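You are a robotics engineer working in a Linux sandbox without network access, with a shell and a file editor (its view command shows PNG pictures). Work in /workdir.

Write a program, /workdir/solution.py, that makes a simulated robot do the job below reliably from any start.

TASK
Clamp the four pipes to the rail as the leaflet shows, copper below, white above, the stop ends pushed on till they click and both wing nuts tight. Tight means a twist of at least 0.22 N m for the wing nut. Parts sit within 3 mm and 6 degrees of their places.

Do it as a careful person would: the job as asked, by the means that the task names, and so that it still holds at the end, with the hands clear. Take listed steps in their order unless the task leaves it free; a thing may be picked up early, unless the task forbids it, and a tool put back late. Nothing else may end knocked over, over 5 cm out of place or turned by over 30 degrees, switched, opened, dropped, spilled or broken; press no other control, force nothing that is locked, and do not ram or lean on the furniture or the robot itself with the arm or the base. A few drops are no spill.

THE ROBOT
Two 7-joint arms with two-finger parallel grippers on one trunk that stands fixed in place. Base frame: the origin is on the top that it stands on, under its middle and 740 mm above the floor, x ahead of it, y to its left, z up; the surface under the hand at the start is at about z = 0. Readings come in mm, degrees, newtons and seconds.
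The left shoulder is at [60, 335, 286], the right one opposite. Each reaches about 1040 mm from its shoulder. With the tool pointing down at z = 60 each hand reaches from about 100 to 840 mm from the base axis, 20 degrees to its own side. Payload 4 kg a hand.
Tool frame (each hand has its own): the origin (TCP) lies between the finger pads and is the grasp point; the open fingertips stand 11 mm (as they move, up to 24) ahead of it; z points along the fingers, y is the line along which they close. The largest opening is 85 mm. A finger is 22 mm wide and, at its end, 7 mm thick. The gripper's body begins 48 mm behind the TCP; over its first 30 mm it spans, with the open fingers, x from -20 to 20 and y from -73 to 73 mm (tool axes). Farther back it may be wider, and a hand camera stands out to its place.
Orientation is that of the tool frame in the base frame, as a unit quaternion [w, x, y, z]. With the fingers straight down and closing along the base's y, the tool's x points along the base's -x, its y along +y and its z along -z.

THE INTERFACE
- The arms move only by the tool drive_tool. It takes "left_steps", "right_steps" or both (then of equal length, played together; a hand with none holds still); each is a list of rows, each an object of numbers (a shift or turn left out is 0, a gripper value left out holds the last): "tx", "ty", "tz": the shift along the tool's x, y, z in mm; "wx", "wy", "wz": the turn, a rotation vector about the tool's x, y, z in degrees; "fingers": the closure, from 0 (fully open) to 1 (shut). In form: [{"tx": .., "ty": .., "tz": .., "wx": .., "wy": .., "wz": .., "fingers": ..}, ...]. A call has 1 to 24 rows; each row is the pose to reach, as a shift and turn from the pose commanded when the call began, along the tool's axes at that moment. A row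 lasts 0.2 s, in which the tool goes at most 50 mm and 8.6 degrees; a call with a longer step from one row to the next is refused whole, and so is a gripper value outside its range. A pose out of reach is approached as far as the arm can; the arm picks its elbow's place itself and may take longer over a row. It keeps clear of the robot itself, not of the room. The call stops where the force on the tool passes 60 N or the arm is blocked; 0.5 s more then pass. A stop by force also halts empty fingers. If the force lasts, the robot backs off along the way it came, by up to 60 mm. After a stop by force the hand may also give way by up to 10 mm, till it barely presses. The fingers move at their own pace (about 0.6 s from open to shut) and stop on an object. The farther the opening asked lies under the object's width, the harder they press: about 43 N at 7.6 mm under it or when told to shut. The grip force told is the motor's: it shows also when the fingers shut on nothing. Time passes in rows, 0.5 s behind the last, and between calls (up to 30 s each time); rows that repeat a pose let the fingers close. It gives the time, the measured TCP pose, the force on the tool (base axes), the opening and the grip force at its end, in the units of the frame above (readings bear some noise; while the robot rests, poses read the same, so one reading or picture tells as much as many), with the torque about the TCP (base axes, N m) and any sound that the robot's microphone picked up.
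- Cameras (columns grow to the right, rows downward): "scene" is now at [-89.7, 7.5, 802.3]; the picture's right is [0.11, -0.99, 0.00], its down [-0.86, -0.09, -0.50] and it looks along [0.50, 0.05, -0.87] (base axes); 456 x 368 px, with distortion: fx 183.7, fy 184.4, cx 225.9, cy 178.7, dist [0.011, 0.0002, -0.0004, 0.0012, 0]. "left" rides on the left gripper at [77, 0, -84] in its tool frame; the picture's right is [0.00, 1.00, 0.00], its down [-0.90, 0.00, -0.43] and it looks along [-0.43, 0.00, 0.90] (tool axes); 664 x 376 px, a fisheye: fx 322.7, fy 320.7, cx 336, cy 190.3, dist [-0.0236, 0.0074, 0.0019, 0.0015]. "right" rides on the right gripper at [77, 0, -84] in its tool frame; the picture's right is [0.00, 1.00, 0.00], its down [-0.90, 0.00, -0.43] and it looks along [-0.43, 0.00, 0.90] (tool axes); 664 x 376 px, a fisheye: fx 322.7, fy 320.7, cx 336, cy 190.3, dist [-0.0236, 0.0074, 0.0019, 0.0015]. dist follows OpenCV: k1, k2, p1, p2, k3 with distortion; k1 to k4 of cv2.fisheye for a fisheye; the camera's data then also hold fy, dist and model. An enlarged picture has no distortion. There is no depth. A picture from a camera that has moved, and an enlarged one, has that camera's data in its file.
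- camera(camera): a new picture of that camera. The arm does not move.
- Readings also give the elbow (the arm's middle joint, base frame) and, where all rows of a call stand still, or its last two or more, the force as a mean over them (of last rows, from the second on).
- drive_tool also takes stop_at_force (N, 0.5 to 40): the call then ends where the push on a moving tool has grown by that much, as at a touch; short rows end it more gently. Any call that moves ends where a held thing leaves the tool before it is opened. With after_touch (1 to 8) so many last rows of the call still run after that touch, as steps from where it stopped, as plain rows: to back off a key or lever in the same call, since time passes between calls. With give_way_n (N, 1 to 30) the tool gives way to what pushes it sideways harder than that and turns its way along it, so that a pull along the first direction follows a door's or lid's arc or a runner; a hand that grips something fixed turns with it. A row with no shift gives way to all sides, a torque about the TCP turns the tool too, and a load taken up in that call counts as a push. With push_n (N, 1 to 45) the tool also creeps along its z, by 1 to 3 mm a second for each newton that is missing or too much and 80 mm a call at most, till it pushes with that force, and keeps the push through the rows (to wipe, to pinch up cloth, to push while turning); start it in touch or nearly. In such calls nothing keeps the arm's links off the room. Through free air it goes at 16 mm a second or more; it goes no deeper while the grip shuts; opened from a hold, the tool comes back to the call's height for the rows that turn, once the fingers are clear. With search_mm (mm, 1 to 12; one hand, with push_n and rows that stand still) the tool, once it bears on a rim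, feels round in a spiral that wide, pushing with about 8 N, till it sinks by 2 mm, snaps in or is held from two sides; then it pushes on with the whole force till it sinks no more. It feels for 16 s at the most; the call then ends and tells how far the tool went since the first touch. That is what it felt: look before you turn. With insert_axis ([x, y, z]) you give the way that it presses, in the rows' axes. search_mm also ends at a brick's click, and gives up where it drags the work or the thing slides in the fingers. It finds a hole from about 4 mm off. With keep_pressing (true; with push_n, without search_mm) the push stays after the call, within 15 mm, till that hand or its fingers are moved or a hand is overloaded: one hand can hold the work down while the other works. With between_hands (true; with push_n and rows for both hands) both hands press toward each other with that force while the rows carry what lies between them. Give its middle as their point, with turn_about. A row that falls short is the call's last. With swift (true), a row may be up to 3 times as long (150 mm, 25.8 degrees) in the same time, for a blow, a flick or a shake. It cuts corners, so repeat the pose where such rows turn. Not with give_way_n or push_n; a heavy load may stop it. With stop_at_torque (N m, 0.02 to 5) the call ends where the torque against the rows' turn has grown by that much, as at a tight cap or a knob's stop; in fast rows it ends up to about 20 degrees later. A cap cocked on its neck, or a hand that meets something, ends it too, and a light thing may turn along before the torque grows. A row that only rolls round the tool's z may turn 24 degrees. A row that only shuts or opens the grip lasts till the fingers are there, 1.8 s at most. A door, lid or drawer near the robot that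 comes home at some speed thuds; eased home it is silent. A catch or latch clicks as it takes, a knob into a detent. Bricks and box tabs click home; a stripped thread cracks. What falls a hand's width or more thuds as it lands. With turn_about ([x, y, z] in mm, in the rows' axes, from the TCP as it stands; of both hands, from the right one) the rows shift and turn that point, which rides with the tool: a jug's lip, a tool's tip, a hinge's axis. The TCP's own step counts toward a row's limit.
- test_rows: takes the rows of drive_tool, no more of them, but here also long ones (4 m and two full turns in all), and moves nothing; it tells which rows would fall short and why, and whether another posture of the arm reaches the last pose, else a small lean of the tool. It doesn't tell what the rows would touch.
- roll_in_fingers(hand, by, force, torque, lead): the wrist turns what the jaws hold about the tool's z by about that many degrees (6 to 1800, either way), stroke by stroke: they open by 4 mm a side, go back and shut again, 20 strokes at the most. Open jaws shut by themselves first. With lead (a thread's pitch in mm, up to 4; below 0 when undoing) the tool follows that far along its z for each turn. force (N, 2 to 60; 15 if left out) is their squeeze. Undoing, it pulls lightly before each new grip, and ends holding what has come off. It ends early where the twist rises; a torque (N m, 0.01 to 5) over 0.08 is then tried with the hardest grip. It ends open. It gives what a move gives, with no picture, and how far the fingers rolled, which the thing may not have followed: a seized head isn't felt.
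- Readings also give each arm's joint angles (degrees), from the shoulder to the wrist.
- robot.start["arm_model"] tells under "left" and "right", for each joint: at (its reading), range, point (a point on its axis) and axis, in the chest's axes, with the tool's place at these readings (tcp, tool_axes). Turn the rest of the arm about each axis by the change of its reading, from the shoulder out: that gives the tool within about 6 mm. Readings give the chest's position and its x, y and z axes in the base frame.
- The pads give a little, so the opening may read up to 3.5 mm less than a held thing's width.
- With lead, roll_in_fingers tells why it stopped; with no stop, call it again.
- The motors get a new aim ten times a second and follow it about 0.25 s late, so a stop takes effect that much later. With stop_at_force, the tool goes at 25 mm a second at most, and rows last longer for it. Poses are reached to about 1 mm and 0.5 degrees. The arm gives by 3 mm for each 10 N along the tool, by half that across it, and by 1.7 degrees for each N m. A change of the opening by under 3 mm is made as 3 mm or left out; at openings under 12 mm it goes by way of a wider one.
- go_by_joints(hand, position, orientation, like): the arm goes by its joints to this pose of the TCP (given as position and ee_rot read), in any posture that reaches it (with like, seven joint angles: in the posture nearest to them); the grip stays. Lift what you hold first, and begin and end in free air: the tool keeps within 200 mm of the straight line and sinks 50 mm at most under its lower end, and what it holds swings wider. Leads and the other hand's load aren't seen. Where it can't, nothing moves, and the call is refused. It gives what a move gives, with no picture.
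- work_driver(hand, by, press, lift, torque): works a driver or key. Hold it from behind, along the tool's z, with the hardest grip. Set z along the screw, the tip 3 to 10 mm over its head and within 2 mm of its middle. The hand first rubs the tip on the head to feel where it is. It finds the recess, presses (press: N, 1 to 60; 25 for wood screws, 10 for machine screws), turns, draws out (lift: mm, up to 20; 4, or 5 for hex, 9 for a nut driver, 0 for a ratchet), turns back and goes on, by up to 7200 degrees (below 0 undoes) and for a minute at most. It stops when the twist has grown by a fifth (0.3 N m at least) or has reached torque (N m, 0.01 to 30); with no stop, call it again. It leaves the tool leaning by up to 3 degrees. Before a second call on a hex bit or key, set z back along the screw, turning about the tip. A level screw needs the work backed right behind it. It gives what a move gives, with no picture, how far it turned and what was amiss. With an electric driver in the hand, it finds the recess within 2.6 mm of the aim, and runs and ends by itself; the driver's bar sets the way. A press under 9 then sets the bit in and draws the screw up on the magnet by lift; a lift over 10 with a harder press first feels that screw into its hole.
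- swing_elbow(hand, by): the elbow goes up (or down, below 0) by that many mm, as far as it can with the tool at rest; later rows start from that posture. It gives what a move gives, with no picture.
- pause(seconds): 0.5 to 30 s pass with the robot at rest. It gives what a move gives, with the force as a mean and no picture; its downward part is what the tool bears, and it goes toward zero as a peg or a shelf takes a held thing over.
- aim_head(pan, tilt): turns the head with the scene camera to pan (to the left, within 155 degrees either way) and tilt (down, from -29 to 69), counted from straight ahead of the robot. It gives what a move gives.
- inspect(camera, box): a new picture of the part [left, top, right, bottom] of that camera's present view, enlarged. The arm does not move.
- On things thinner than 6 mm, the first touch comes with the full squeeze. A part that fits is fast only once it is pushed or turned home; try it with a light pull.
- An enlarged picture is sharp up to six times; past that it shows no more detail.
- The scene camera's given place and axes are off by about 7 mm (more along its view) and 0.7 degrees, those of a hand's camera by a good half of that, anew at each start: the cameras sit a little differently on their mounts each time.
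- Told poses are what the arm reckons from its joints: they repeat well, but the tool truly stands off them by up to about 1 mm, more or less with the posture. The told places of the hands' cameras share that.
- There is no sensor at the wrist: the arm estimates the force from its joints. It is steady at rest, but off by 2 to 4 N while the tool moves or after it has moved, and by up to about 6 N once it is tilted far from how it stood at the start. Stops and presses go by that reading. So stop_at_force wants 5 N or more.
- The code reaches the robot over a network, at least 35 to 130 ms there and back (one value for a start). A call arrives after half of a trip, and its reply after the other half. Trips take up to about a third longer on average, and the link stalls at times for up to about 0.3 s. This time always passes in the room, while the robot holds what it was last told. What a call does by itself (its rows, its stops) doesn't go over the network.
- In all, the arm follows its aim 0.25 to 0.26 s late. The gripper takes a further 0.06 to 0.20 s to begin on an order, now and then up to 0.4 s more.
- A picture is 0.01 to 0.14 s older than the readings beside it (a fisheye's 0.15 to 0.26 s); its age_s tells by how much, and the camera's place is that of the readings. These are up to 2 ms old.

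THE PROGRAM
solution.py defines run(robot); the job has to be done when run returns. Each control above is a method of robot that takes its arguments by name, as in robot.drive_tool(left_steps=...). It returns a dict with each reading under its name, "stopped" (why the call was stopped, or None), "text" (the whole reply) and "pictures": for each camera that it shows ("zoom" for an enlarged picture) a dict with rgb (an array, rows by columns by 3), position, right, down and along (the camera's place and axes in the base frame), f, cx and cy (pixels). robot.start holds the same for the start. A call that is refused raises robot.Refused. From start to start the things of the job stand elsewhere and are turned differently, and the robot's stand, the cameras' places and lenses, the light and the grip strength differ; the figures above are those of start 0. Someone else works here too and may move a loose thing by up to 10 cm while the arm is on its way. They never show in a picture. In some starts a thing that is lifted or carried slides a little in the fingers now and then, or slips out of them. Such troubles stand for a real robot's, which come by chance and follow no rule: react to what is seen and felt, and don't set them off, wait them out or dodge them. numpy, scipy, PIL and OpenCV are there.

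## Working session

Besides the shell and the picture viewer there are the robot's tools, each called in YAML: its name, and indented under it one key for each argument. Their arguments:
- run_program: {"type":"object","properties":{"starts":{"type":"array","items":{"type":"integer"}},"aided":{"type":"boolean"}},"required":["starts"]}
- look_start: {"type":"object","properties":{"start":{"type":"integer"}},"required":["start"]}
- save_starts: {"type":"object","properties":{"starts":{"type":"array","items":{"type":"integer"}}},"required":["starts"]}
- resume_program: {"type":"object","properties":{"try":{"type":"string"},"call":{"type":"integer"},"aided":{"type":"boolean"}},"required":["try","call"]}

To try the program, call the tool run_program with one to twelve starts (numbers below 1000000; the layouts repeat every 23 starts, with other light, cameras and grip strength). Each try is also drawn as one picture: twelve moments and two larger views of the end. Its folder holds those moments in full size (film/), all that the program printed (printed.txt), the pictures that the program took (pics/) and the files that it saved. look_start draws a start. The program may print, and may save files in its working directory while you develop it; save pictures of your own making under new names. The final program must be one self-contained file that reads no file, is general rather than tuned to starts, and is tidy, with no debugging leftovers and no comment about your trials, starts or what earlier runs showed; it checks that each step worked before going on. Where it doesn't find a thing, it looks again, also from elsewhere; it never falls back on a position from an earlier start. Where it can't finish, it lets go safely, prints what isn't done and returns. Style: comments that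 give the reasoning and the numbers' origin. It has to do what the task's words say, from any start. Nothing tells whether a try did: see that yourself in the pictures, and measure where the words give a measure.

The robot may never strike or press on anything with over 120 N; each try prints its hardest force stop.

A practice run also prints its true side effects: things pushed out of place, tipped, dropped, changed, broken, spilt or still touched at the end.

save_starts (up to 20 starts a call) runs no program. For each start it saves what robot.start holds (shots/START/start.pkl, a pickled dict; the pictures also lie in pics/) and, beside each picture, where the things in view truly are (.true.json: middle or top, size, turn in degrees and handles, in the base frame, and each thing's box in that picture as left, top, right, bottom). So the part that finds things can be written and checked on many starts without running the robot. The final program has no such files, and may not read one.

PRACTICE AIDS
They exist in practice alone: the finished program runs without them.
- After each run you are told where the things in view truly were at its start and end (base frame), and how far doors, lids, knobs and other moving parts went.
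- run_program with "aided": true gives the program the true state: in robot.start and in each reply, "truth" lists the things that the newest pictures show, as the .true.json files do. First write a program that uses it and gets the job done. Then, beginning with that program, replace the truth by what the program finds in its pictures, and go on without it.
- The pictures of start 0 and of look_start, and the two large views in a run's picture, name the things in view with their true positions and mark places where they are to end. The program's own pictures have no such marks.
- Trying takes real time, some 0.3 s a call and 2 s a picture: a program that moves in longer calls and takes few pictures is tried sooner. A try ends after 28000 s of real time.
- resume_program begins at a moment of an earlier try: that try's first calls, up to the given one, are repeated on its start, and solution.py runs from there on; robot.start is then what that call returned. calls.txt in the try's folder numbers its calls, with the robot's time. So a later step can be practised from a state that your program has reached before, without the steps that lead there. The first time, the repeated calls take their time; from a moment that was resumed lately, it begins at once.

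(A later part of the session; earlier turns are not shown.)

run_program:
  starts: [4,5,6,7,8,9]

```text
start 4: the program ran to its end; ended at 1537 s after 944 calls; force stops 0; side effects: none; picture: runs/034_start4/film.png
truly, at the start (base frame, mm): green clamp half middle [251.0, 354.0, 10.0], turned -68.0 degrees; black middle clamp middle [243.0, -5.0, 22.0], turned 122.0 degrees; green clamp half middle [102.0, 87.0, 10.0], turned 154.0 degrees; clamp cover plate middle [301.0, 143.0, 16.0], turned 107.0 degrees; green clamp half middle [480.0, 72.0, 10.0], turned -43.0 degrees; black middle clamp middle [129.0, -19.0, 22.0], turned -58.0 degrees; green clamp half middle [86.0, 173.0, 10.0], turned 121.0 degrees; clamp cover plate middle [281.0, 208.0, 16.0], turned 107.0 degrees; copper pipe length middle [687.0, -178.0, 25.0], turned 110.0 degrees; copper pipe length middle [707.0, -235.0, 25.0], turned 110.0 degrees; white pipe length middle [727.0, -291.0, 25.0], turned 110.0 degrees; white pipe length middle [747.0, -348.0, 25.0], turned 110.0 degrees; wing nut middle [551.0, -158.0, 9.0], turned 89.0 degrees; wing nut middle [490.0, 172.0, 9.0], turned -107.0 degrees; pipe stop end middle [585.0, 62.0, 14.0], turned 43.0 degrees; pipe stop end middle [347.0, -194.0, 14.0], turned 116.0 degrees
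truly, at the end (base frame, mm): green clamp half middle [357.0, -18.0, 32.0], turned 135.0 degrees; black middle clamp middle [478.0, -138.0, 64.0], turned 135.0 degrees; green clamp half middle [477.0, -138.0, 96.0], turned 135.0 degrees; clamp cover plate middle [478.0, -138.0, 108.0], turned -45.0 degrees; green clamp half middle [477.0, -137.0, 32.0], turned -45.0 degrees; black middle clamp middle [357.0, -17.0, 64.0], turned -45.0 degrees; green clamp half middle [358.0, -18.0, 96.0], turned 135.0 degrees; clamp cover plate middle [349.0, 12.0, 106.0], turned 129.0 degrees; copper pipe length middle [399.0, -94.0, 42.0], turned 45.0 degrees; copper pipe length middle [435.0, -60.0, 42.0], turned 45.0 degrees; white pipe length middle [434.0, -59.0, 86.0], turned 45.0 degrees; white pipe length middle [399.0, -95.0, 86.0], turned 45.0 degrees; wing nut middle [551.0, -158.0, 9.0], turned 89.0 degrees; wing nut middle [490.0, 172.0, 9.0], turned -107.0 degrees; pipe stop end middle [306.0, -1.0, 42.0], turned -135.0 degrees; pipe stop end middle [342.0, 33.0, 42.0], turned -134.0 degrees
 -0.21 -0.    0.   -0.    0.06]
SAVED 12 call 564 cpu 90 wall 1123
[567 867s] examine green clamp half 0.99 [  0.58  -0.15   0.    -0.    -0.   179.71]
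[567 867s] pick right green clamp half 2.62 [102.28  87.46  30.93] [-115.97    0.  ] 50 True
[571 874s]   short 0.27 [ 1.4 -1.1  0.6]
[576 880s] in hand green clamp half 0.94 [-0.55  0.09  0.87 -0.    0.44  0.  ] 30
[578 884s]   entry [0. 0.] 0.13 [-0.6 -0.9  0.7]
[579 887s]   seat 0.32 [ 1.3 -0.9  1.1]
[584 891s] review green clamp half 0.92 0.94 [-0.29  0.62 -0.13 -0.14  0.31 -0.26]
SAVED 13 call 584 cpu 93 wall 1157
[587 894s] examine green clamp half 1.0 [-1.92 -0.44  0.   -0.    0.   -0.06]
[587 894s] pick right green clamp half 1.08 [ 85.98 173.1   30.93] [-149.3    0. ] 50 True
[591 901s]   short -0.43 [-0.4 -2.2 -2.1]
[596 906s] in hand green clamp half 0.95 [-0.43  0.05  1.16 -0.    0.49 -0.  ] 30
[598 910s]   entry [0. 0.] 0.76 [-1.3 -1.2  0.6]
[599 914s]   seat 0.46 [-1.3 -1.4  0.5]
[604 917s] review green clamp half 0.9 0.99 [ 0.71 -0.01 -0.47 -0.6   0.4  -0.23]
SAVED 14 call 604 cpu 95 wall 1191
[608 924s] examine cover 0.84 [-1.38 -0.3  -0.    0.    0.    0.24]
[608 924s] pick right cover 1.93 [301.14 142.8   38.43] [16.8  0. ] 40 True
[613 933s]   short -0.43 [ 1.9 -0.9 -1.4]
[619 942s] in hand cover 1.0 [-0.29  0.05  0.19 -0.   -0.26  0.  ] 30
[621 946s]   entry [0. 0.] -0.66 [ 0.6 -1.4 -0.5]
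[622 948s]   seat -0.26 [ 0.1 -1.3  1.5]
[627 952s] review cover 0.63 0.99 [-0.75 -0.31 -0.01  0.22 -0.04 -0.33]
SAVED 15 call 627 cpu 97 wall 1249
[630 955s] examine cover 0.93 [-1.83  0.51 -0.   -0.   -0.    0.11]
[630 955s] pick right cover 2.02 [280.81 208.5   38.43] [-163.24    0.  ] 40 True
[635 964s]   short -0.23 [ 1.3 -0.4  0. ]
   !! 639 drive_tool None stopped in row 7 (right hand): the held thing left the tool; the commanded pose is now the measured one
Setback: the cover slipped out of the right hand.
[639 968s] SETBACK the cover slipped out of the right hand
[649 976s] review cover 0.45 0.09 [-0.69 -1.58  0.15  0.39 -0.06  0.73]
Traceback (most recent call last):
  File "solution.py", line 2017, in run
    try: job.fit(kind,goal)
         ~~~~~~~^^^^^^^^^^^
  File "solution.py", line 1888, in fit
    plan = self.fetch(kind, goal, [self.pusher] if kind is STOP_END else self.arms)
  File "solution.py", line 1526, in fetch
    raise Hopeless(f"no {kind.name} is in sight and within reach")
<run_path>.Hopeless: no cover is in sight and within reach
SETBACK no cover is in sight and within reach

start 5: the program ran to its end; ended at 1852 s after 1064 calls; force stops 0; side effects: none; picture: runs/034_start5/film.png
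truly, at the start (base frame, mm): green clamp half middle [522.0, 95.0, 10.0], turned -42.0 degrees; black middle clamp middle [356.0, 82.0, 22.0], turned -47.0 degrees; green clamp half middle [162.0, 35.0, 10.0], turned 94.0 degrees; clamp cover plate middle [243.0, 219.0, 16.0], turned 112.0 degrees; green clamp half middle [296.0, 142.0, 10.0], turned 112.0 degrees; black middle clamp middle [372.0, 270.0, 22.0], turned -171.0 degrees; green clamp half middle [62.0, 120.0, 10.0], turned 154.0 degrees; clamp cover plate middle [218.0, 283.0, 16.0], turned 112.0 degrees; copper pipe length middle [675.0, -241.0, 25.0], turned 154.0 degrees; copper pipe length middle [729.0, -268.0, 25.0], turned 154.0 degrees; white pipe length middle [783.0, -295.0, 25.0], turned 154.0 degrees; white pipe length middle [837.0, -321.0, 25.0], turned 154.0 degrees; wing nut middle [606.0, -24.0, 9.0], turned 163.0 degrees; wing nut middle [335.0, -35.0, 9.0], turned 29.0 degrees; pipe stop end middle [491.0, -12.0, 14.0], turned 73.0 degrees; pipe stop end middle [267.0, -99.0, 14.0], turned 11.0 degrees
truly, at the end (base frame, mm): green clamp half middle [513.0, -173.0, 32.0], turned -45.0 degrees; black middle clamp middle [514.0, -173.0, 64.0], turned -45.0 degrees; green clamp half middle [393.0, -53.0, 96.0], turned 135.0 degrees; clamp cover plate middle [512.0, -173.0, 108.0], turned 135.0 degrees; green clamp half middle [393.0, -53.0, 32.0], turned -45.0 degrees; black middle clamp middle [392.0, -52.0, 64.0], turned 135.0 degrees; green clamp half middle [513.0, -173.0, 96.0], turned 135.0 degrees; clamp cover plate middle [393.0, -53.0, 108.0], turned 135.0 degrees; copper pipe length middle [470.0, -95.0, 42.0], turned 45.0 degrees; copper pipe length middle [435.0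, -130.0, 42.0], turned 45.0 degrees; white pipe length middle [470.0, -94.0, 86.0], turned 45.0 degrees; white pipe length middle [435.0, -130.0, 86.0], turned 45.0 degrees; wing nut middle [513.0, -173.0, 121.0], turned -136.0 degrees; wing nut middle [335.0, -35.0, 9.0], turned 29.0 degrees; pipe stop end middle [376.0, -1.0, 86.0], turned 45.0 degrees; pipe stop end middle [342.0, -37.0, 42.0], turned -135.0 degrees
 0.6   0.32 -0.13 -0.31 -0.07 -0.07]
SAVED 16 call 717 cpu 137 wall 1470
[723 1182s] examine wing nut 0.98 [ 0.88  0.05  0.7  -0.03  0.55  1.9 ]
[723 1182s] pick left wing nut 6.27 [609.9   -9.71  24.91] [ 73.19 -45.  ] 62 False
[727 1189s]   short -0.11 [-0.1 -0.1 -0.8]
[729 1192s] set down 3.59 [335.  105.    8.3] [30.   45.01]
[732 1203s] in hand wing nut 0.93 [ 0.98  0.03 -1.3   0.    0.98 -0.  ] 42
[734 1209s]   short 0.72 [-3.6 -0.9  2.6]
[742 1224s] examine wing nut 0.96 [  -0.54    0.26    0.     -0.     -0.   -178.13]
[742 1224s] pick right wing nut 2.22 [335.03 104.4   27.18] [-59.5   0. ] 38 True
[747 1236s]   short -0.08 [ 0.  -2.3  0.3]
[753 1247s] in hand wing nut 0.97 [ 0.38 -0.26 -0.19  0.   -0.73 -0.  ] 18
[757 1254s]   touch [0. 0.] -0.69 144.6 [ 0.1 -1.1  4.4]
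[760 1261s]   pull 143.4 143.5 [-1.  -1.1 -8.8] [ 0.   -0.2  -0.27]
[767 1272s]   stroke 0.0 88.5 5.41 5.52 18 [-2.5 -7.7  0.3] [ 0.12  0.14 -0.08]
[773 1284s]   stroke 0.0 80.4 5.01 4.9 18 [-2.8 -1.4 -0.1] [-0.18 -0.03 -0.09]
[778 1294s]   stroke 0.0 91.3 3.81 4.33 18 [-4.9 -3.8  1.4] [ 0.03 -0.2  -0.09]
[784 1305s]   stroke 0.0 94.2 3.71 3.72 18 [-2.3 -5.9  0.1] [ 0.02  0.08 -0.01]
[790 1316s]   stroke 0.0 95.0 3.11 3.09 18 [-2.5 -4.2  0. ] [ 0.14 -0.23 -0.02]
[796 1327s]   stroke 0.0 95.0 2.91 2.47 18 [-2.6 -2.6 -1.7] [ 0.16  0.03 -0.14]
[802 1337s]   stroke 0.0 94.9 1.81 1.84 18 [-0.2 -3.8  1. ] [0.17 0.03 0.02]
[808 1350s]   stroke 0.0 36.3 0.91 1.22 18 [-3.3 -2.7  2. ] [ 0.12 -0.25 -0.04]
[814 1362s]   stroke 0.0 29.0 0.41 0.61 18 [-0.2 -0.9  1.5] [ 0.   -0.18 -0.03]
[820 1376s]   stroke 0.0 25.4 -0.09 -0.01 18 [0.  0.1 0.4] [-0.08  0.04 -0.1 ]
[825 1386s]   stroke 117.75 132.1 -0.29 -0.22 17 [-1.2 -0.5  2.3] [ 0.01 -0.3  -0.03]
[826 1387s]      113.75 [ 0.28 -0.09  0.32]
[827 1388s]      109.75 [ 0.02 -0.42  0.38]
[828 1389s]      105.75 [ 0.33 -0.11  0.56]
[834 1397s] review wing nut 0.37 0.81 [ 0.17 -0.25  0.68  0.    0.    6.76]
[913 1552s] examine wing nut 0.35 [  6.22 -25.66   3.88 -65.41  73.96 -47.89]
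Traceback (most recent call last):
  File "solution.py", line 2017, in run
    try: job.fit(kind,goal)
         ~~~~~~~^^^^^^^^^^^
  File "solution.py", line 1888, in fit
    plan = self.fetch(kind, goal, [self.pusher] if kind is STOP_END else self.arms)
  File "solution.py", line 1526, in fetch
    raise Hopeless(f"no {kind.name} is in sight and within reach")
<run_path>.Hopeless: no wing nut is in sight and within reach
SETBACK no wing nut is in sight and within reach

start 6: the program ran to its end; ended at 1438 s after 836 calls; force stops 0; side effects: none; picture: runs/034_start6/film.png
truly, at the start (base frame, mm): green clamp half middle [30.0, 174.0, 10.0], turned -47.0 degrees; black middle clamp middle [263.0, 28.0, 22.0], turned -143.0 degrees; green clamp half middle [131.0, -40.0, 10.0], turned 151.0 degrees; clamp cover plate middle [292.0, 123.0, 16.0], turned 105.0 degrees; green clamp half middle [420.0, 61.0, 10.0], turned -47.0 degrees; black middle clamp middle [342.0, -245.0, 22.0], turned -113.0 degrees; green clamp half middle [135.0, 80.0, 10.0], turned 135.0 degrees; clamp cover plate middle [274.0, 189.0, 16.0], turned 105.0 degrees; copper pipe length middle [577.0, -300.0, 25.0], turned 135.0 degrees; copper pipe length middle [620.0, -343.0, 25.0], turned 135.0 degrees; white pipe length middle [662.0, -385.0, 25.0], turned 135.0 degrees; white pipe length middle [704.0, -428.0, 25.0], turned 135.0 degrees; wing nut middle [426.0, 153.0, 9.0], turned -45.0 degrees; wing nut middle [325.0, 51.0, 9.0], turned 102.0 degrees; pipe stop end middle [388.0, -320.0, 14.0], turned 57.0 degrees; pipe stop end middle [314.0, -46.0, 14.0], turned 114.0 degrees
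truly, at the end (base frame, mm): green clamp half middle [357.0, -88.0, 32.0], turned 135.0 degrees; black middle clamp middle [477.0, -208.0, 64.0], turned -45.0 degrees; green clamp half middle [357.0, -89.0, 96.0], turned 135.0 degrees; clamp cover plate middle [477.0, -209.0, 108.0], turned -45.0 degrees; green clamp half middle [478.0, -209.0, 32.0], turned -45.0 degrees; black middle clamp middle [357.0, -88.0, 64.0], turned -45.0 degrees; green clamp half middle [477.0, -208.0, 96.0], turned 135.0 degrees; clamp cover plate middle [357.0, -88.0, 108.0], turned -45.0 degrees; copper pipe length middle [435.0, -130.0, 42.0], turned 45.0 degrees; copper pipe length middle [400.0, -166.0, 42.0], turned 45.0 degrees; white pipe length middle [435.0, -131.0, 86.0], turned 45.0 degrees; white pipe length middle [399.0, -166.0, 86.0], turned 45.0 degrees; wing nut middle [357.0, -88.0, 121.0], turned 163.0 degrees; wing nut middle [477.0, -209.0, 121.0], turned 29.0 degrees; pipe stop end middle [306.0, -72.0, 86.0], turned 45.0 degrees; pipe stop end middle [342.0, -37.0, 86.0], turned 45.0 degrees
 0.16]
[683 1157s]   stroke 0.0 100.9 3.06 2.94 18 [-4.7 -5.4  0.8] [ 0.06 -0.06  0.23]
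[689 1168s]   stroke 0.0 101.0 2.46 2.31 18 [-6.1 -5.1  0.2] [ 0.14 -0.08  0.15]
[695 1179s]   stroke 0.0 101.5 1.26 1.69 18 [-3.4 -5.4  0.5] [ 0.19 -0.15  0.08]
[701 1192s]   stroke 0.0 43.7 1.06 1.06 18 [-1.9 -4.4 -0.9] [ 0.26 -0.22  0.21]
[706 1204s]   stroke 0.0 36.0 -0.24 0.48 18 [-2.7 -2.7 -0.2] [-0.02 -0.51  0.23]
[711 1214s]   stroke 99.79 117.1 0.16 0.22 16 [-1.5 -0.1  0.8] [-0.01 -0.37 -0.1 ]
[712 1215s]      95.79 [ 0.11 -0.29  0.49]
[713 1216s]      91.79 [ 0.02 -0.33  0.67]
[719 1224s] review wing nut 0.7 1.0 [ 0.02  0.26 -0.04  0.   -0.   -1.45]
SAVED 17 call 719 cpu 106 wall 1549
[727 1238s] examine wing nut 0.95 [-2.3   0.17  2.03  0.27  4.56 -3.23]
[727 1238s] pick left wing nut 6.27 [416.52 144.33  24.83] [44.59 45.  ] 62 False
[731 1246s]   short 0.46 [ 1.8 -0.4 -1.3]
[733 1249s] set down 2.75 [510.   35.    8.3] [ 60.   -46.18]
[736 1255s] in hand wing nut 0.99 [ 0.22  0.19 -0.77 -0.    1.38  0.  ] 42
[738 1261s]   short -0.13 [2.1 0.  1.1]
[744 1270s] examine wing nut 0.97 [ -0.01  -0.46   0.    -0.01   0.   179.46]
[744 1270s] pick left wing nut 2.19 [509.76  34.61  27.18] [-210.37    0.  ] 38 True
[748 1278s]   short 0.22 [1.1 2.  1.4]
[753 1284s] in hand wing nut 0.94 [-0.91  0.17  0.95  0.   -0.74 -0.  ] 18
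[758 1294s]   touch [0. 0.] -0.21 144.7 [-1.3  0.7  2.7]
[761 1301s]   pull 143.5 143.5 [-0.1  2.6 -3.7] [0.28 0.36 0.21]
[767 1311s]   stroke 0.0 87.6 5.49 6.02 18 [-5.2  4.1  1.6] [0.01 0.29 0.03]
[773 1322s]   stroke 0.0 91.0 5.19 5.41 18 [-5.9  3.2  0.8] [ 0.07 -0.12  0.2 ]
[779 1333s]   stroke 0.0 91.6 4.69 4.79 18 [-5.4  2.   0.9] [0.21 0.24 0.09]
[785 1344s]   stroke 0.0 92.0 3.89 4.16 18 [-4.7  2.8 -0.4] [0.1  0.24 0.16]
[791 1355s]   stroke 0.0 91.8 3.49 3.54 18 [-5.2  4.5  0.6] [-0.04  0.2   0.06]
[797 1366s]   stroke 0.0 91.7 2.89 2.91 18 [-5.3  2.9  0.5] [0.09 0.33 0.03]
[803 1377s]   stroke 0.0 92.2 2.19 2.29 18 [-4.9  1.8  0.3] [0.17 0.24 0.16]
[809 1388s]   stroke 0.0 92.1 1.29 1.66 18 [-3.9  3.3 -0.6] [0.1  0.31 0.06]
[815 1402s]   stroke 0.0 35.9 0.89 1.04 18 [-3.1 -1.8  1.9] [0.25 0.09 0.17]
[821 1414s]   stroke 0.0 24.3 0.19 0.44 18 [-2.4 -1.1  1.1] [0.07 0.55 0.2 ]
[826 1423s]   stroke 169.95 182.0 0.29 0.41 17 [ 1.2 -0.5  2.2] [0.02 0.19 0.06]
[827 1424s]      165.95 [-0.06  0.12  0.4 ]
[828 1425s]      161.95 [-0.03  0.15  0.61]
[834 1434s] review wing nut 0.64 0.99 [ 0.17  0.13  0.2   0.    0.   -2.07]
[836 1438s] DONE

start 7: the program ran to its end; ended at 1504 s after 906 calls; force stops 0; side effects: none; picture: runs/034_start7/film.png
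truly, at the start (base frame, mm): green clamp half middle [310.0, -248.0, 10.0], turned -161.0 degrees; black middle clamp middle [240.0, -35.0, 22.0], turned 81.0 degrees; green clamp half middle [121.0, -2.0, 10.0], turned 157.0 degrees; clamp cover plate middle [262.0, 182.0, 16.0], turned 166.0 degrees; green clamp half middle [329.0, 96.0, 10.0], turned -68.0 degrees; black middle clamp middle [-26.0, 102.0, 22.0], turned -34.0 degrees; green clamp half middle [93.0, 83.0, 10.0], turned 126.0 degrees; clamp cover plate middle [196.0, 199.0, 16.0], turned 166.0 degrees; copper pipe length middle [629.0, -273.0, 25.0], turned 137.0 degrees; copper pipe length middle [672.0, -314.0, 25.0], turned 137.0 degrees; white pipe length middle [716.0, -355.0, 25.0], turned 137.0 degrees; white pipe length middle [759.0, -397.0, 25.0], turned 137.0 degrees; wing nut middle [463.0, -69.0, 9.0], turned -63.0 degrees; wing nut middle [180.0, -124.0, 9.0], turned -86.0 degrees; pipe stop end middle [485.0, -322.0, 14.0], turned -37.0 degrees; pipe stop end middle [568.0, -219.0, 14.0], turned -84.0 degrees
truly, at the end (base frame, mm): green clamp half middle [357.0, -88.0, 32.0], turned -45.0 degrees; black middle clamp middle [478.0, -209.0, 64.0], turned 135.0 degrees; green clamp half middle [357.0, -89.0, 96.0], turned 134.0 degrees; clamp cover plate middle [478.0, -209.0, 108.0], turned 135.0 degrees; green clamp half middle [478.0, -209.0, 32.0], turned -45.0 degrees; black middle clamp middle [356.0, -88.0, 64.0], turned -45.0 degrees; green clamp half middle [478.0, -209.0, 96.0], turned 135.0 degrees; clamp cover plate middle [356.0, -88.0, 108.0], turned 135.0 degrees; copper pipe length middle [435.0, -131.0, 42.0], turned 45.0 degrees; copper pipe length middle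 [399.0, -165.0, 42.0], turned 45.0 degrees; white pipe length middle [435.0, -131.0, 86.0], turned 45.0 degrees; white pipe length middle [400.0, -166.0, 86.0], turned 45.0 degrees; wing nut middle [357.0, -88.0, 121.0], turned 41.0 degrees; wing nut middle [477.0, -209.0, 121.0], turned -158.0 degrees; pipe stop end middle [341.0, -38.0, 86.0], turned 45.0 degrees; pipe stop end middle [342.0, -38.0, 42.0], turned -132.0 degrees
]      93.69 [-0.28  0.39  0.08]
[765 1246s]      89.69 [-0.04  0.21  0.36]
[766 1247s]      85.69 [0.   0.2  0.25]
[767 1248s]      81.69 [-0.24  0.22  0.47]
[768 1249s]      77.69 [-0.06 -0.05  0.58]
[774 1257s] review wing nut 0.72 1.0 [ 0.06 -0.12 -0.06 -0.   -0.   -8.34]
SAVED 17 call 774 cpu 134 wall 1627
[783 1278s] examine wing nut 0.94 [  8.78   1.77   1.6    4.12 -33.64  12.16]
[783 1278s] pick right wing nut 20.39 [471.77 -64.64  26.15] [-152.5   30. ] 62 False
[787 1293s]   short -0.35 [0.8 0.1 1.2]
[789 1296s] set down 4.16 [440.    70.     8.83] [-180.     30.03]
[792 1301s] in hand wing nut 0.94 [-0.61 -0.12 -0.41  0.    0.63 -0.  ] 42
[794 1306s]   short 0.68 [0.2 0.  2.1]
[800 1315s] examine wing nut 0.96 [  2.39  -0.05   1.67  -0.01  -0.39 -19.05]
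[800 1315s] pick right wing nut 6.43 [421.75  67.73  24.88] [-0.4 45. ] 62 False
[804 1322s]   short -0.18 [ 1.   0.6 -1.1]
[806 1325s] set down 1.98 [440.   70.    8.3] [-30.   -44.94]
[809 1332s] in hand wing nut 0.97 [ 0.29  0.21  0.26 -0.   -0.28  0.  ] 41
[811 1338s]   short 0.5 [-2.  -0.8 -0.6]
[817 1347s] examine wing nut 0.93 [-0.29  0.06 -0.    0.    0.   -1.07]
[817 1347s] pick right wing nut 2.15 [440.25  70.16  27.19] [-138.88    0.  ] 38 True
[821 1354s]   short 0.11 [ 0.   0.6 -0.1]
[826 1359s] in hand wing nut 0.97 [ 0.16 -0.16  0.18 -0.   -1.03  0.  ] 18
[830 1366s]   touch [0. 0.] -0.14 145.1 [-0.1 -1.1  1.3]
[833 1372s]   pull 143.5 143.5 [-1.6 -5.4 -6.1] [-0.35  0.23 -0.11]
[839 1383s]   stroke 0.0 83.7 5.06 5.7 18 [-0.9 -4.2  0.6] [-0.43  0.24 -0.05]
[844 1393s]   stroke 0.0 95.3 4.16 5.13 18 [ 0.1 -3.3  0.1] [-0.65  0.23 -0.1 ]
[850 1404s]   stroke 0.0 97.9 3.66 4.53 18 [-1.9 -4.2  0.8] [-0.06  0.03 -0.06]
[856 1415s]   stroke 0.0 100.6 2.76 3.91 18 [-0.1 -4.6 -0.2] [-0.37  0.02 -0.06]
[862 1425s]   stroke 0.0 102.0 2.56 3.29 18 [ 0.5 -4.2 -1.2] [-0.29  0.28 -0.07]
[868 1435s]   stroke 0.0 101.7 1.86 2.67 18 [ 2.3 -3.7 -0.1] [-0.41  0.24 -0.23]
[874 1446s]   stroke 0.0 102.0 1.16 2.04 18 [ 0.3 -0.7 -2.1] [-0.21  0.31 -0.13]
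[880 1456s]   stroke 0.0 102.5 0.26 1.42 18 [-0.6 -2.6 -0.5] [-0.53 -0.19  0.  ]
[886 1468s]   stroke 0.0 46.1 -0.04 0.79 18 [-0.3  1.1 -0.5] [-0.41  0.16 -0.09]
[891 1480s]   stroke 0.0 34.2 0.16 0.22 18 [-0.4 -2.   1.9] [0.03 0.06 0.04]
[897 1492s]   stroke 70.18 91.0 -0.24 -0.13 17 [-0.4 -0.1  0.2] [-0.19  0.4  -0.03]
[898 1493s]      66.18 [-0.38  0.59  0.74]
[904 1500s] review wing nut 0.64 0.95 [ 0.55 -0.27 -0.16  0.    0.   -3.45]
[906 1504s] DONE

start 8: the program ran to its end; ended at 1045 s after 664 calls; force stops 0; side effects: none; picture: runs/034_start8/film.png
truly, at the start (base frame, mm): green clamp half middle [187.0, 349.0, 10.0], turned -64.0 degrees; black middle clamp middle [374.0, -298.0, 22.0], turned 157.0 degrees; green clamp half middle [181.0, -82.0, 10.0], turned 147.0 degrees; clamp cover plate middle [307.0, 149.0, 16.0], turned 112.0 degrees; green clamp half middle [116.0, 204.0, 10.0], turned -47.0 degrees; black middle clamp middle [320.0, 15.0, 22.0], turned -83.0 degrees; green clamp half middle [161.0, 9.0, 10.0], turned 121.0 degrees; clamp cover plate middle [282.0, 212.0, 16.0], turned 112.0 degrees; copper pipe length middle [685.0, -233.0, 25.0], turned 110.0 degrees; copper pipe length middle [706.0, -289.0, 25.0], turned 110.0 degrees; white pipe length middle [727.0, -345.0, 25.0], turned 110.0 degrees; white pipe length middle [748.0, -402.0, 25.0], turned 110.0 degrees; wing nut middle [541.0, -23.0, 9.0], turned 84.0 degrees; wing nut middle [500.0, -117.0, 9.0], turned -65.0 degrees; pipe stop end middle [566.0, -174.0, 14.0], turned -49.0 degrees; pipe stop end middle [513.0, -252.0, 14.0], turned -143.0 degrees
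truly, at the end (base frame, mm): green clamp half middle [357.0, -88.0, 32.0], turned -45.0 degrees; black middle clamp middle [356.0, -88.0, 64.0], turned 135.0 degrees; green clamp half middle [181.0, -82.0, 10.0], turned 147.0 degrees; clamp cover plate middle [307.0, 149.0, 16.0], turned 112.0 degrees; green clamp half middle [477.0, -209.0, 32.0], turned -45.0 degrees; black middle clamp middle [477.0, -210.0, 64.0], turned 135.0 degrees; green clamp half middle [161.0, 9.0, 10.0], turned 121.0 degrees; clamp cover plate middle [282.0, 212.0, 16.0], turned 112.0 degrees; copper pipe length middle [434.0, -130.0, 42.0], turned 45.0 degrees; copper pipe length middle [399.0, -166.0, 42.0], turned 45.0 degrees; white pipe length middle [727.0, -345.0, 25.0], turned 110.0 degrees; white pipe length middle [443.0, 70.0, 12.0], turned -90.0 degrees; wing nut middle [541.0, -23.0, 9.0], turned 84.0 degrees; wing nut middle [500.0, -117.0, 9.0], turned -65.0 degrees; pipe stop end middle [566.0, -174.0, 14.0], turned -49.0 degrees; pipe stop end middle [341.0, -37.0, 41.0], turned -134.0 degrees
 0.1  1.4]
[564 887s] review white pipe 0.22 0.19 [-12.53  -0.27  -0.     0.     0.    -0.33]
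[567 890s] examine white pipe 0.74 [ 0.94  1.05  0.   -0.    0.    0.39]
[567 890s] pick right white pipe 0.36 [440.94  71.05  26.46] [0.39 0.  ] 42 True
[571 898s]   short 0.14 [-0.3  0.5  2.5]
[577 909s] in hand white pipe 0.48 [-0.    0.52 -8.61  0.    7.82  0.  ] 22
[580 912s]   seat 12.79 [ 1.   0.1 -0.2]
Setback: the white pipe came to rest 13 mm off its height.
[580 912s] SETBACK the white pipe came to rest 13 mm off its height
[583 916s] set down 1.54 [440.    70.    13.25] [0.   7.81]
[587 924s] in hand white pipe 0.98 [ 0.   -1.36 11.79 -0.   -1.55 -0.  ] 22
[589 929s]   short 0.24 [2.1 0.8 1.8]
[597 938s] review white pipe 0.2 0.19 [-13.    -0.47  -0.     0.     0.    -0.27]
[600 941s] examine white pipe 0.66 [ 0.25  0.87  0.   -0.    0.    0.23]
[600 941s] pick right white pipe 0.36 [440.25  70.87  26.45] [0.23 0.  ] 42 True
[604 950s]   short 0.05 [-0.1  1.1  1.4]
[611 962s] in hand white pipe 0.54 [-0.    0.28 -9.33  0.    7.28  0.  ] 22
[614 965s]   seat 9.79 [-0.6  0.7  1.8]
Setback: the white pipe came to rest 10 mm off its height.
[614 965s] SETBACK the white pipe came to rest 10 mm off its height
[617 968s] set down 1.54 [440.    70.    13.26] [0.   7.28]
[621 976s] in hand white pipe 1.0 [ 0.   -1.33  9.18 -0.   -1.02 -0.  ] 22
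[623 982s]   short -0.36 [-0.4  1.   0.9]
[631 992s] review white pipe 0.23 0.21 [17.52 -0.7   0.   -0.   -0.   -0.09]
[634 995s] examine white pipe 0.88 [-0.26  0.05 -0.   -0.    0.    0.5 ]
[634 995s] pick right white pipe 0.36 [439.74  70.05  26.45] [0.5 0. ] 42 True
[638 1003s]   short 0.05 [0.4 2.1 2.1]
[644 1014s] in hand white pipe 0.52 [-0.    0.39 -9.21  0.    8.27  0.  ] 22
[647 1018s]   seat 9.28 [-0.3  1.9  1.1]
Setback: the white pipe came to rest 9 mm off its height.
[647 1018s] SETBACK the white pipe came to rest 9 mm off its height
[650 1021s] set down 1.54 [440.    70.    13.24] [0.   8.26]
[654 1029s] in hand white pipe 1.0 [ 0.   -1.34  9.08 -0.   -1.18 -0.  ] 22
[656 1034s]   short -0.24 [ 0.7 -0.1  2.8]
[664 1045s] review white pipe 0.25 0.21 [17.05 -0.71  0.    0.    0.   -0.3 ]
Traceback (most recent call last):
  File "solution.py", line 2017, in run
    try: job.fit(kind,goal)
         ~~~~~~~^^^^^^^^^^^
  File "solution.py", line 1908, in fit
    raise Hopeless(f"the {kind.name} couldn't be fitted")
<run_path>.Hopeless: the white pipe couldn't be fitted
SETBACK the white pipe couldn't be fitted

start 9: the program ran to its end; ended at 1434 s after 885 calls; force stops 0; side effects: none; picture: runs/034_start9/film.png
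truly, at the start (base frame, mm): green clamp half middle [269.0, 83.0, 10.0], turned 47.0 degrees; black middle clamp middle [224.0, -42.0, 22.0], turned -14.0 degrees; green clamp half middle [127.0, 42.0, 10.0], turned 147.0 degrees; clamp cover plate middle [310.0, 155.0, 16.0], turned 123.0 degrees; green clamp half middle [400.0, 119.0, 10.0], turned -141.0 degrees; black middle clamp middle [190.0, 24.0, 22.0], turned -43.0 degrees; green clamp half middle [114.0, 139.0, 10.0], turned 141.0 degrees; clamp cover plate middle [273.0, 212.0, 16.0], turned 123.0 degrees; copper pipe length middle [641.0, -266.0, 25.0], turned 144.0 degrees; copper pipe length middle [690.0, -301.0, 25.0], turned 144.0 degrees; white pipe length middle [739.0, -336.0, 25.0], turned 144.0 degrees; white pipe length middle [787.0, -371.0, 25.0], turned 144.0 degrees; wing nut middle [624.0, -58.0, 9.0], turned 173.0 degrees; wing nut middle [474.0, 34.0, 9.0], turned -173.0 degrees; pipe stop end middle [509.0, -76.0, 14.0], turned -118.0 degrees; pipe stop end middle [535.0, -15.0, 14.0], turned -125.0 degrees
truly, at the end (base frame, mm): green clamp half middle [357.0, -88.0, 32.0], turned -45.0 degrees; black middle clamp middle [478.0, -208.0, 64.0], turned -45.0 degrees; green clamp half middle [357.0, -88.0, 96.0], turned 135.0 degrees; clamp cover plate middle [477.0, -208.0, 108.0], turned 135.0 degrees; green clamp half middle [478.0, -208.0, 32.0], turned 135.0 degrees; black middle clamp middle [358.0, -89.0, 64.0], turned -45.0 degrees; green clamp half middle [478.0, -208.0, 96.0], turned 135.0 degrees; clamp cover plate middle [358.0, -88.0, 108.0], turned 135.0 degrees; copper pipe length middle [435.0, -130.0, 42.0], turned 45.0 degrees; copper pipe length middle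 [400.0, -165.0, 42.0], turned 45.0 degrees; white pipe length middle [436.0, -131.0, 86.0], turned 45.0 degrees; white pipe length middle [400.0, -165.0, 86.0], turned 45.0 degrees; wing nut middle [477.0, -209.0, 121.0], turned -129.0 degrees; wing nut middle [357.0, -88.0, 121.0], turned 177.0 degrees; pipe stop end middle [341.0, -37.0, 42.0], turned 45.0 degrees; pipe stop end middle [306.0, -73.0, 86.0], turned 47.0 degrees
 [-0.1   0.03  0.06]
[736 1168s]   stroke 0.0 100.3 1.28 1.85 18 [-3.  -4.7  1.2] [0.31 0.07 0.16]
[742 1180s]   stroke 0.0 42.3 1.38 1.22 18 [-3.3 -2.9  0.7] [-0.02 -0.07  0.02]
[748 1193s]   stroke 0.0 34.1 0.48 0.63 18 [-0.5 -5.4  2.8] [0.16 0.04 0.1 ]
[754 1206s]   stroke 0.0 28.1 -0.02 0.02 18 [ 0.  -3.   1.7] [-0.17  0.07  0.1 ]
[759 1216s]   stroke 114.67 131.2 -0.12 -0.19 17 [-0.5 -0.8  0. ] [ 0.26 -0.11 -0.02]
[760 1217s]      110.67 [ 0.27 -0.08  0.62]
[766 1224s] review wing nut 0.5 1.0 [-0.16  0.3   0.14  0.    0.   -8.64]
SAVED 17 call 766 cpu 125 wall 1565
[769 1228s] examine wing nut 0.91 [ 2.08  0.23  0.97  0.61 -5.46  5.89]
[774 1237s] examine wing nut 0.94 [-0.39 -0.01 -0.55 -0.    0.09  0.28]
[774 1237s] pick left wing nut 6.5 [472.73  47.44  24.88] [-82.87  45.  ] 62 False
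[778 1243s]   short 0.42 [-0.1 -1.   2. ]
[780 1246s] set down 2.69 [510.   35.    8.3] [ 60.   -45.35]
[784 1257s] in hand wing nut 0.99 [ 0.3   0.24 -0.43  0.    2.63 -0.  ] 42
[786 1262s]   short 0.68 [ 1.9 -0.6  2.1]
[791 1268s] examine wing nut 0.97 [ 0.28 -0.24 -0.   -0.   -0.   -0.23]
[791 1268s] pick left wing nut 2.19 [510.12  34.65  27.18] [-210.48    0.  ] 38 True
[796 1276s]   short -0.08 [0.6 0.9 1.5]
[801 1282s] in hand wing nut 0.94 [-0.3   0.26 -0.09  0.   -0.79 -0.  ] 18
[805 1288s]   touch [0. 0.] -0.4 144.4 [-2.5  1.7  4.3]
[808 1294s]   pull 143.5 143.5 [-2.1  1.6 -4.2] [-0.17  0.11  0.1 ]
[815 1306s]   stroke 0.0 88.2 6.6 6.07 18 [-3.   1.   0.3] [ 0.06  0.3  -0.05]
[821 1317s]   stroke 0.0 90.2 5.9 5.46 18 [-4.5  2.1  0.7] [0.02 0.3  0.18]
[827 1328s]   stroke 0.0 90.6 5.4 4.83 18 [-3.3  3.5  0.2] [-0.21  0.21  0.17]
[833 1338s]   stroke 0.0 90.8 4.2 4.21 18 [-4.5  1.5  0.2] [-0.18  0.12  0.11]
[839 1349s]   stroke 0.0 90.8 4.0 3.58 18 [-4.5  0.4  0.2] [0.12 0.11 0.05]
[845 1360s]   stroke 0.0 90.9 3.7 2.96 18 [-2.3  3.2  1.3] [-0.21  0.48  0.13]
[851 1371s]   stroke 0.0 91.0 3.1 2.33 18 [-4.6  3.6  0.2] [-0.23  0.08  0.11]
[857 1382s]   stroke 0.0 91.1 2.1 1.71 18 [-5.   1.5 -0.1] [0.11 0.19 0.05]
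[863 1396s]   stroke 0.0 34.3 1.9 1.08 18 [-2.1 -1.1  0.6] [0.1  0.25 0.  ]
[869 1409s]   stroke 0.0 24.0 0.7 0.49 18 [0.8 1.4 1. ] [-0.11  0.12  0.36]
[874 1418s]   stroke 153.19 166.1 0.6 0.4 16 [1.2 0.  1.6] [ 0.02  0.13 -0.24]
[875 1419s]      149.19 [-0.09  0.23  0.5 ]
[876 1420s]      145.19 [-0.25  0.25  0.46]
[877 1421s]      141.19 [-0.38  0.14  0.57]
[883 1430s] review wing nut 0.74 0.99 [ 0.21 -0.06  0.38 -0.   -0.   -2.87]
[885 1434s] DONE
```

```bash
cd /workdir && wc -l src/*.py && ls runs | tail -20
```

```text
  108 src/a_head.py
  277 src/b_models.py
  172 src/c_vision.py
  174 src/d_maps.py
  311 src/e_arms.py
  112 src/f_table.py
  154 src/g_plans.py
  151 src/h_job.py
  495 src/i_steps.py
 1954 total
023_start4
023_start5
024_start0
025_start0
026_start0
027_start0
028_start0
029_start0
030_start0
031_start0
032_start0
033_start1
033_start2
033_start3
034_start4
034_start5
034_start6
034_start7
034_start8
034_start9
```

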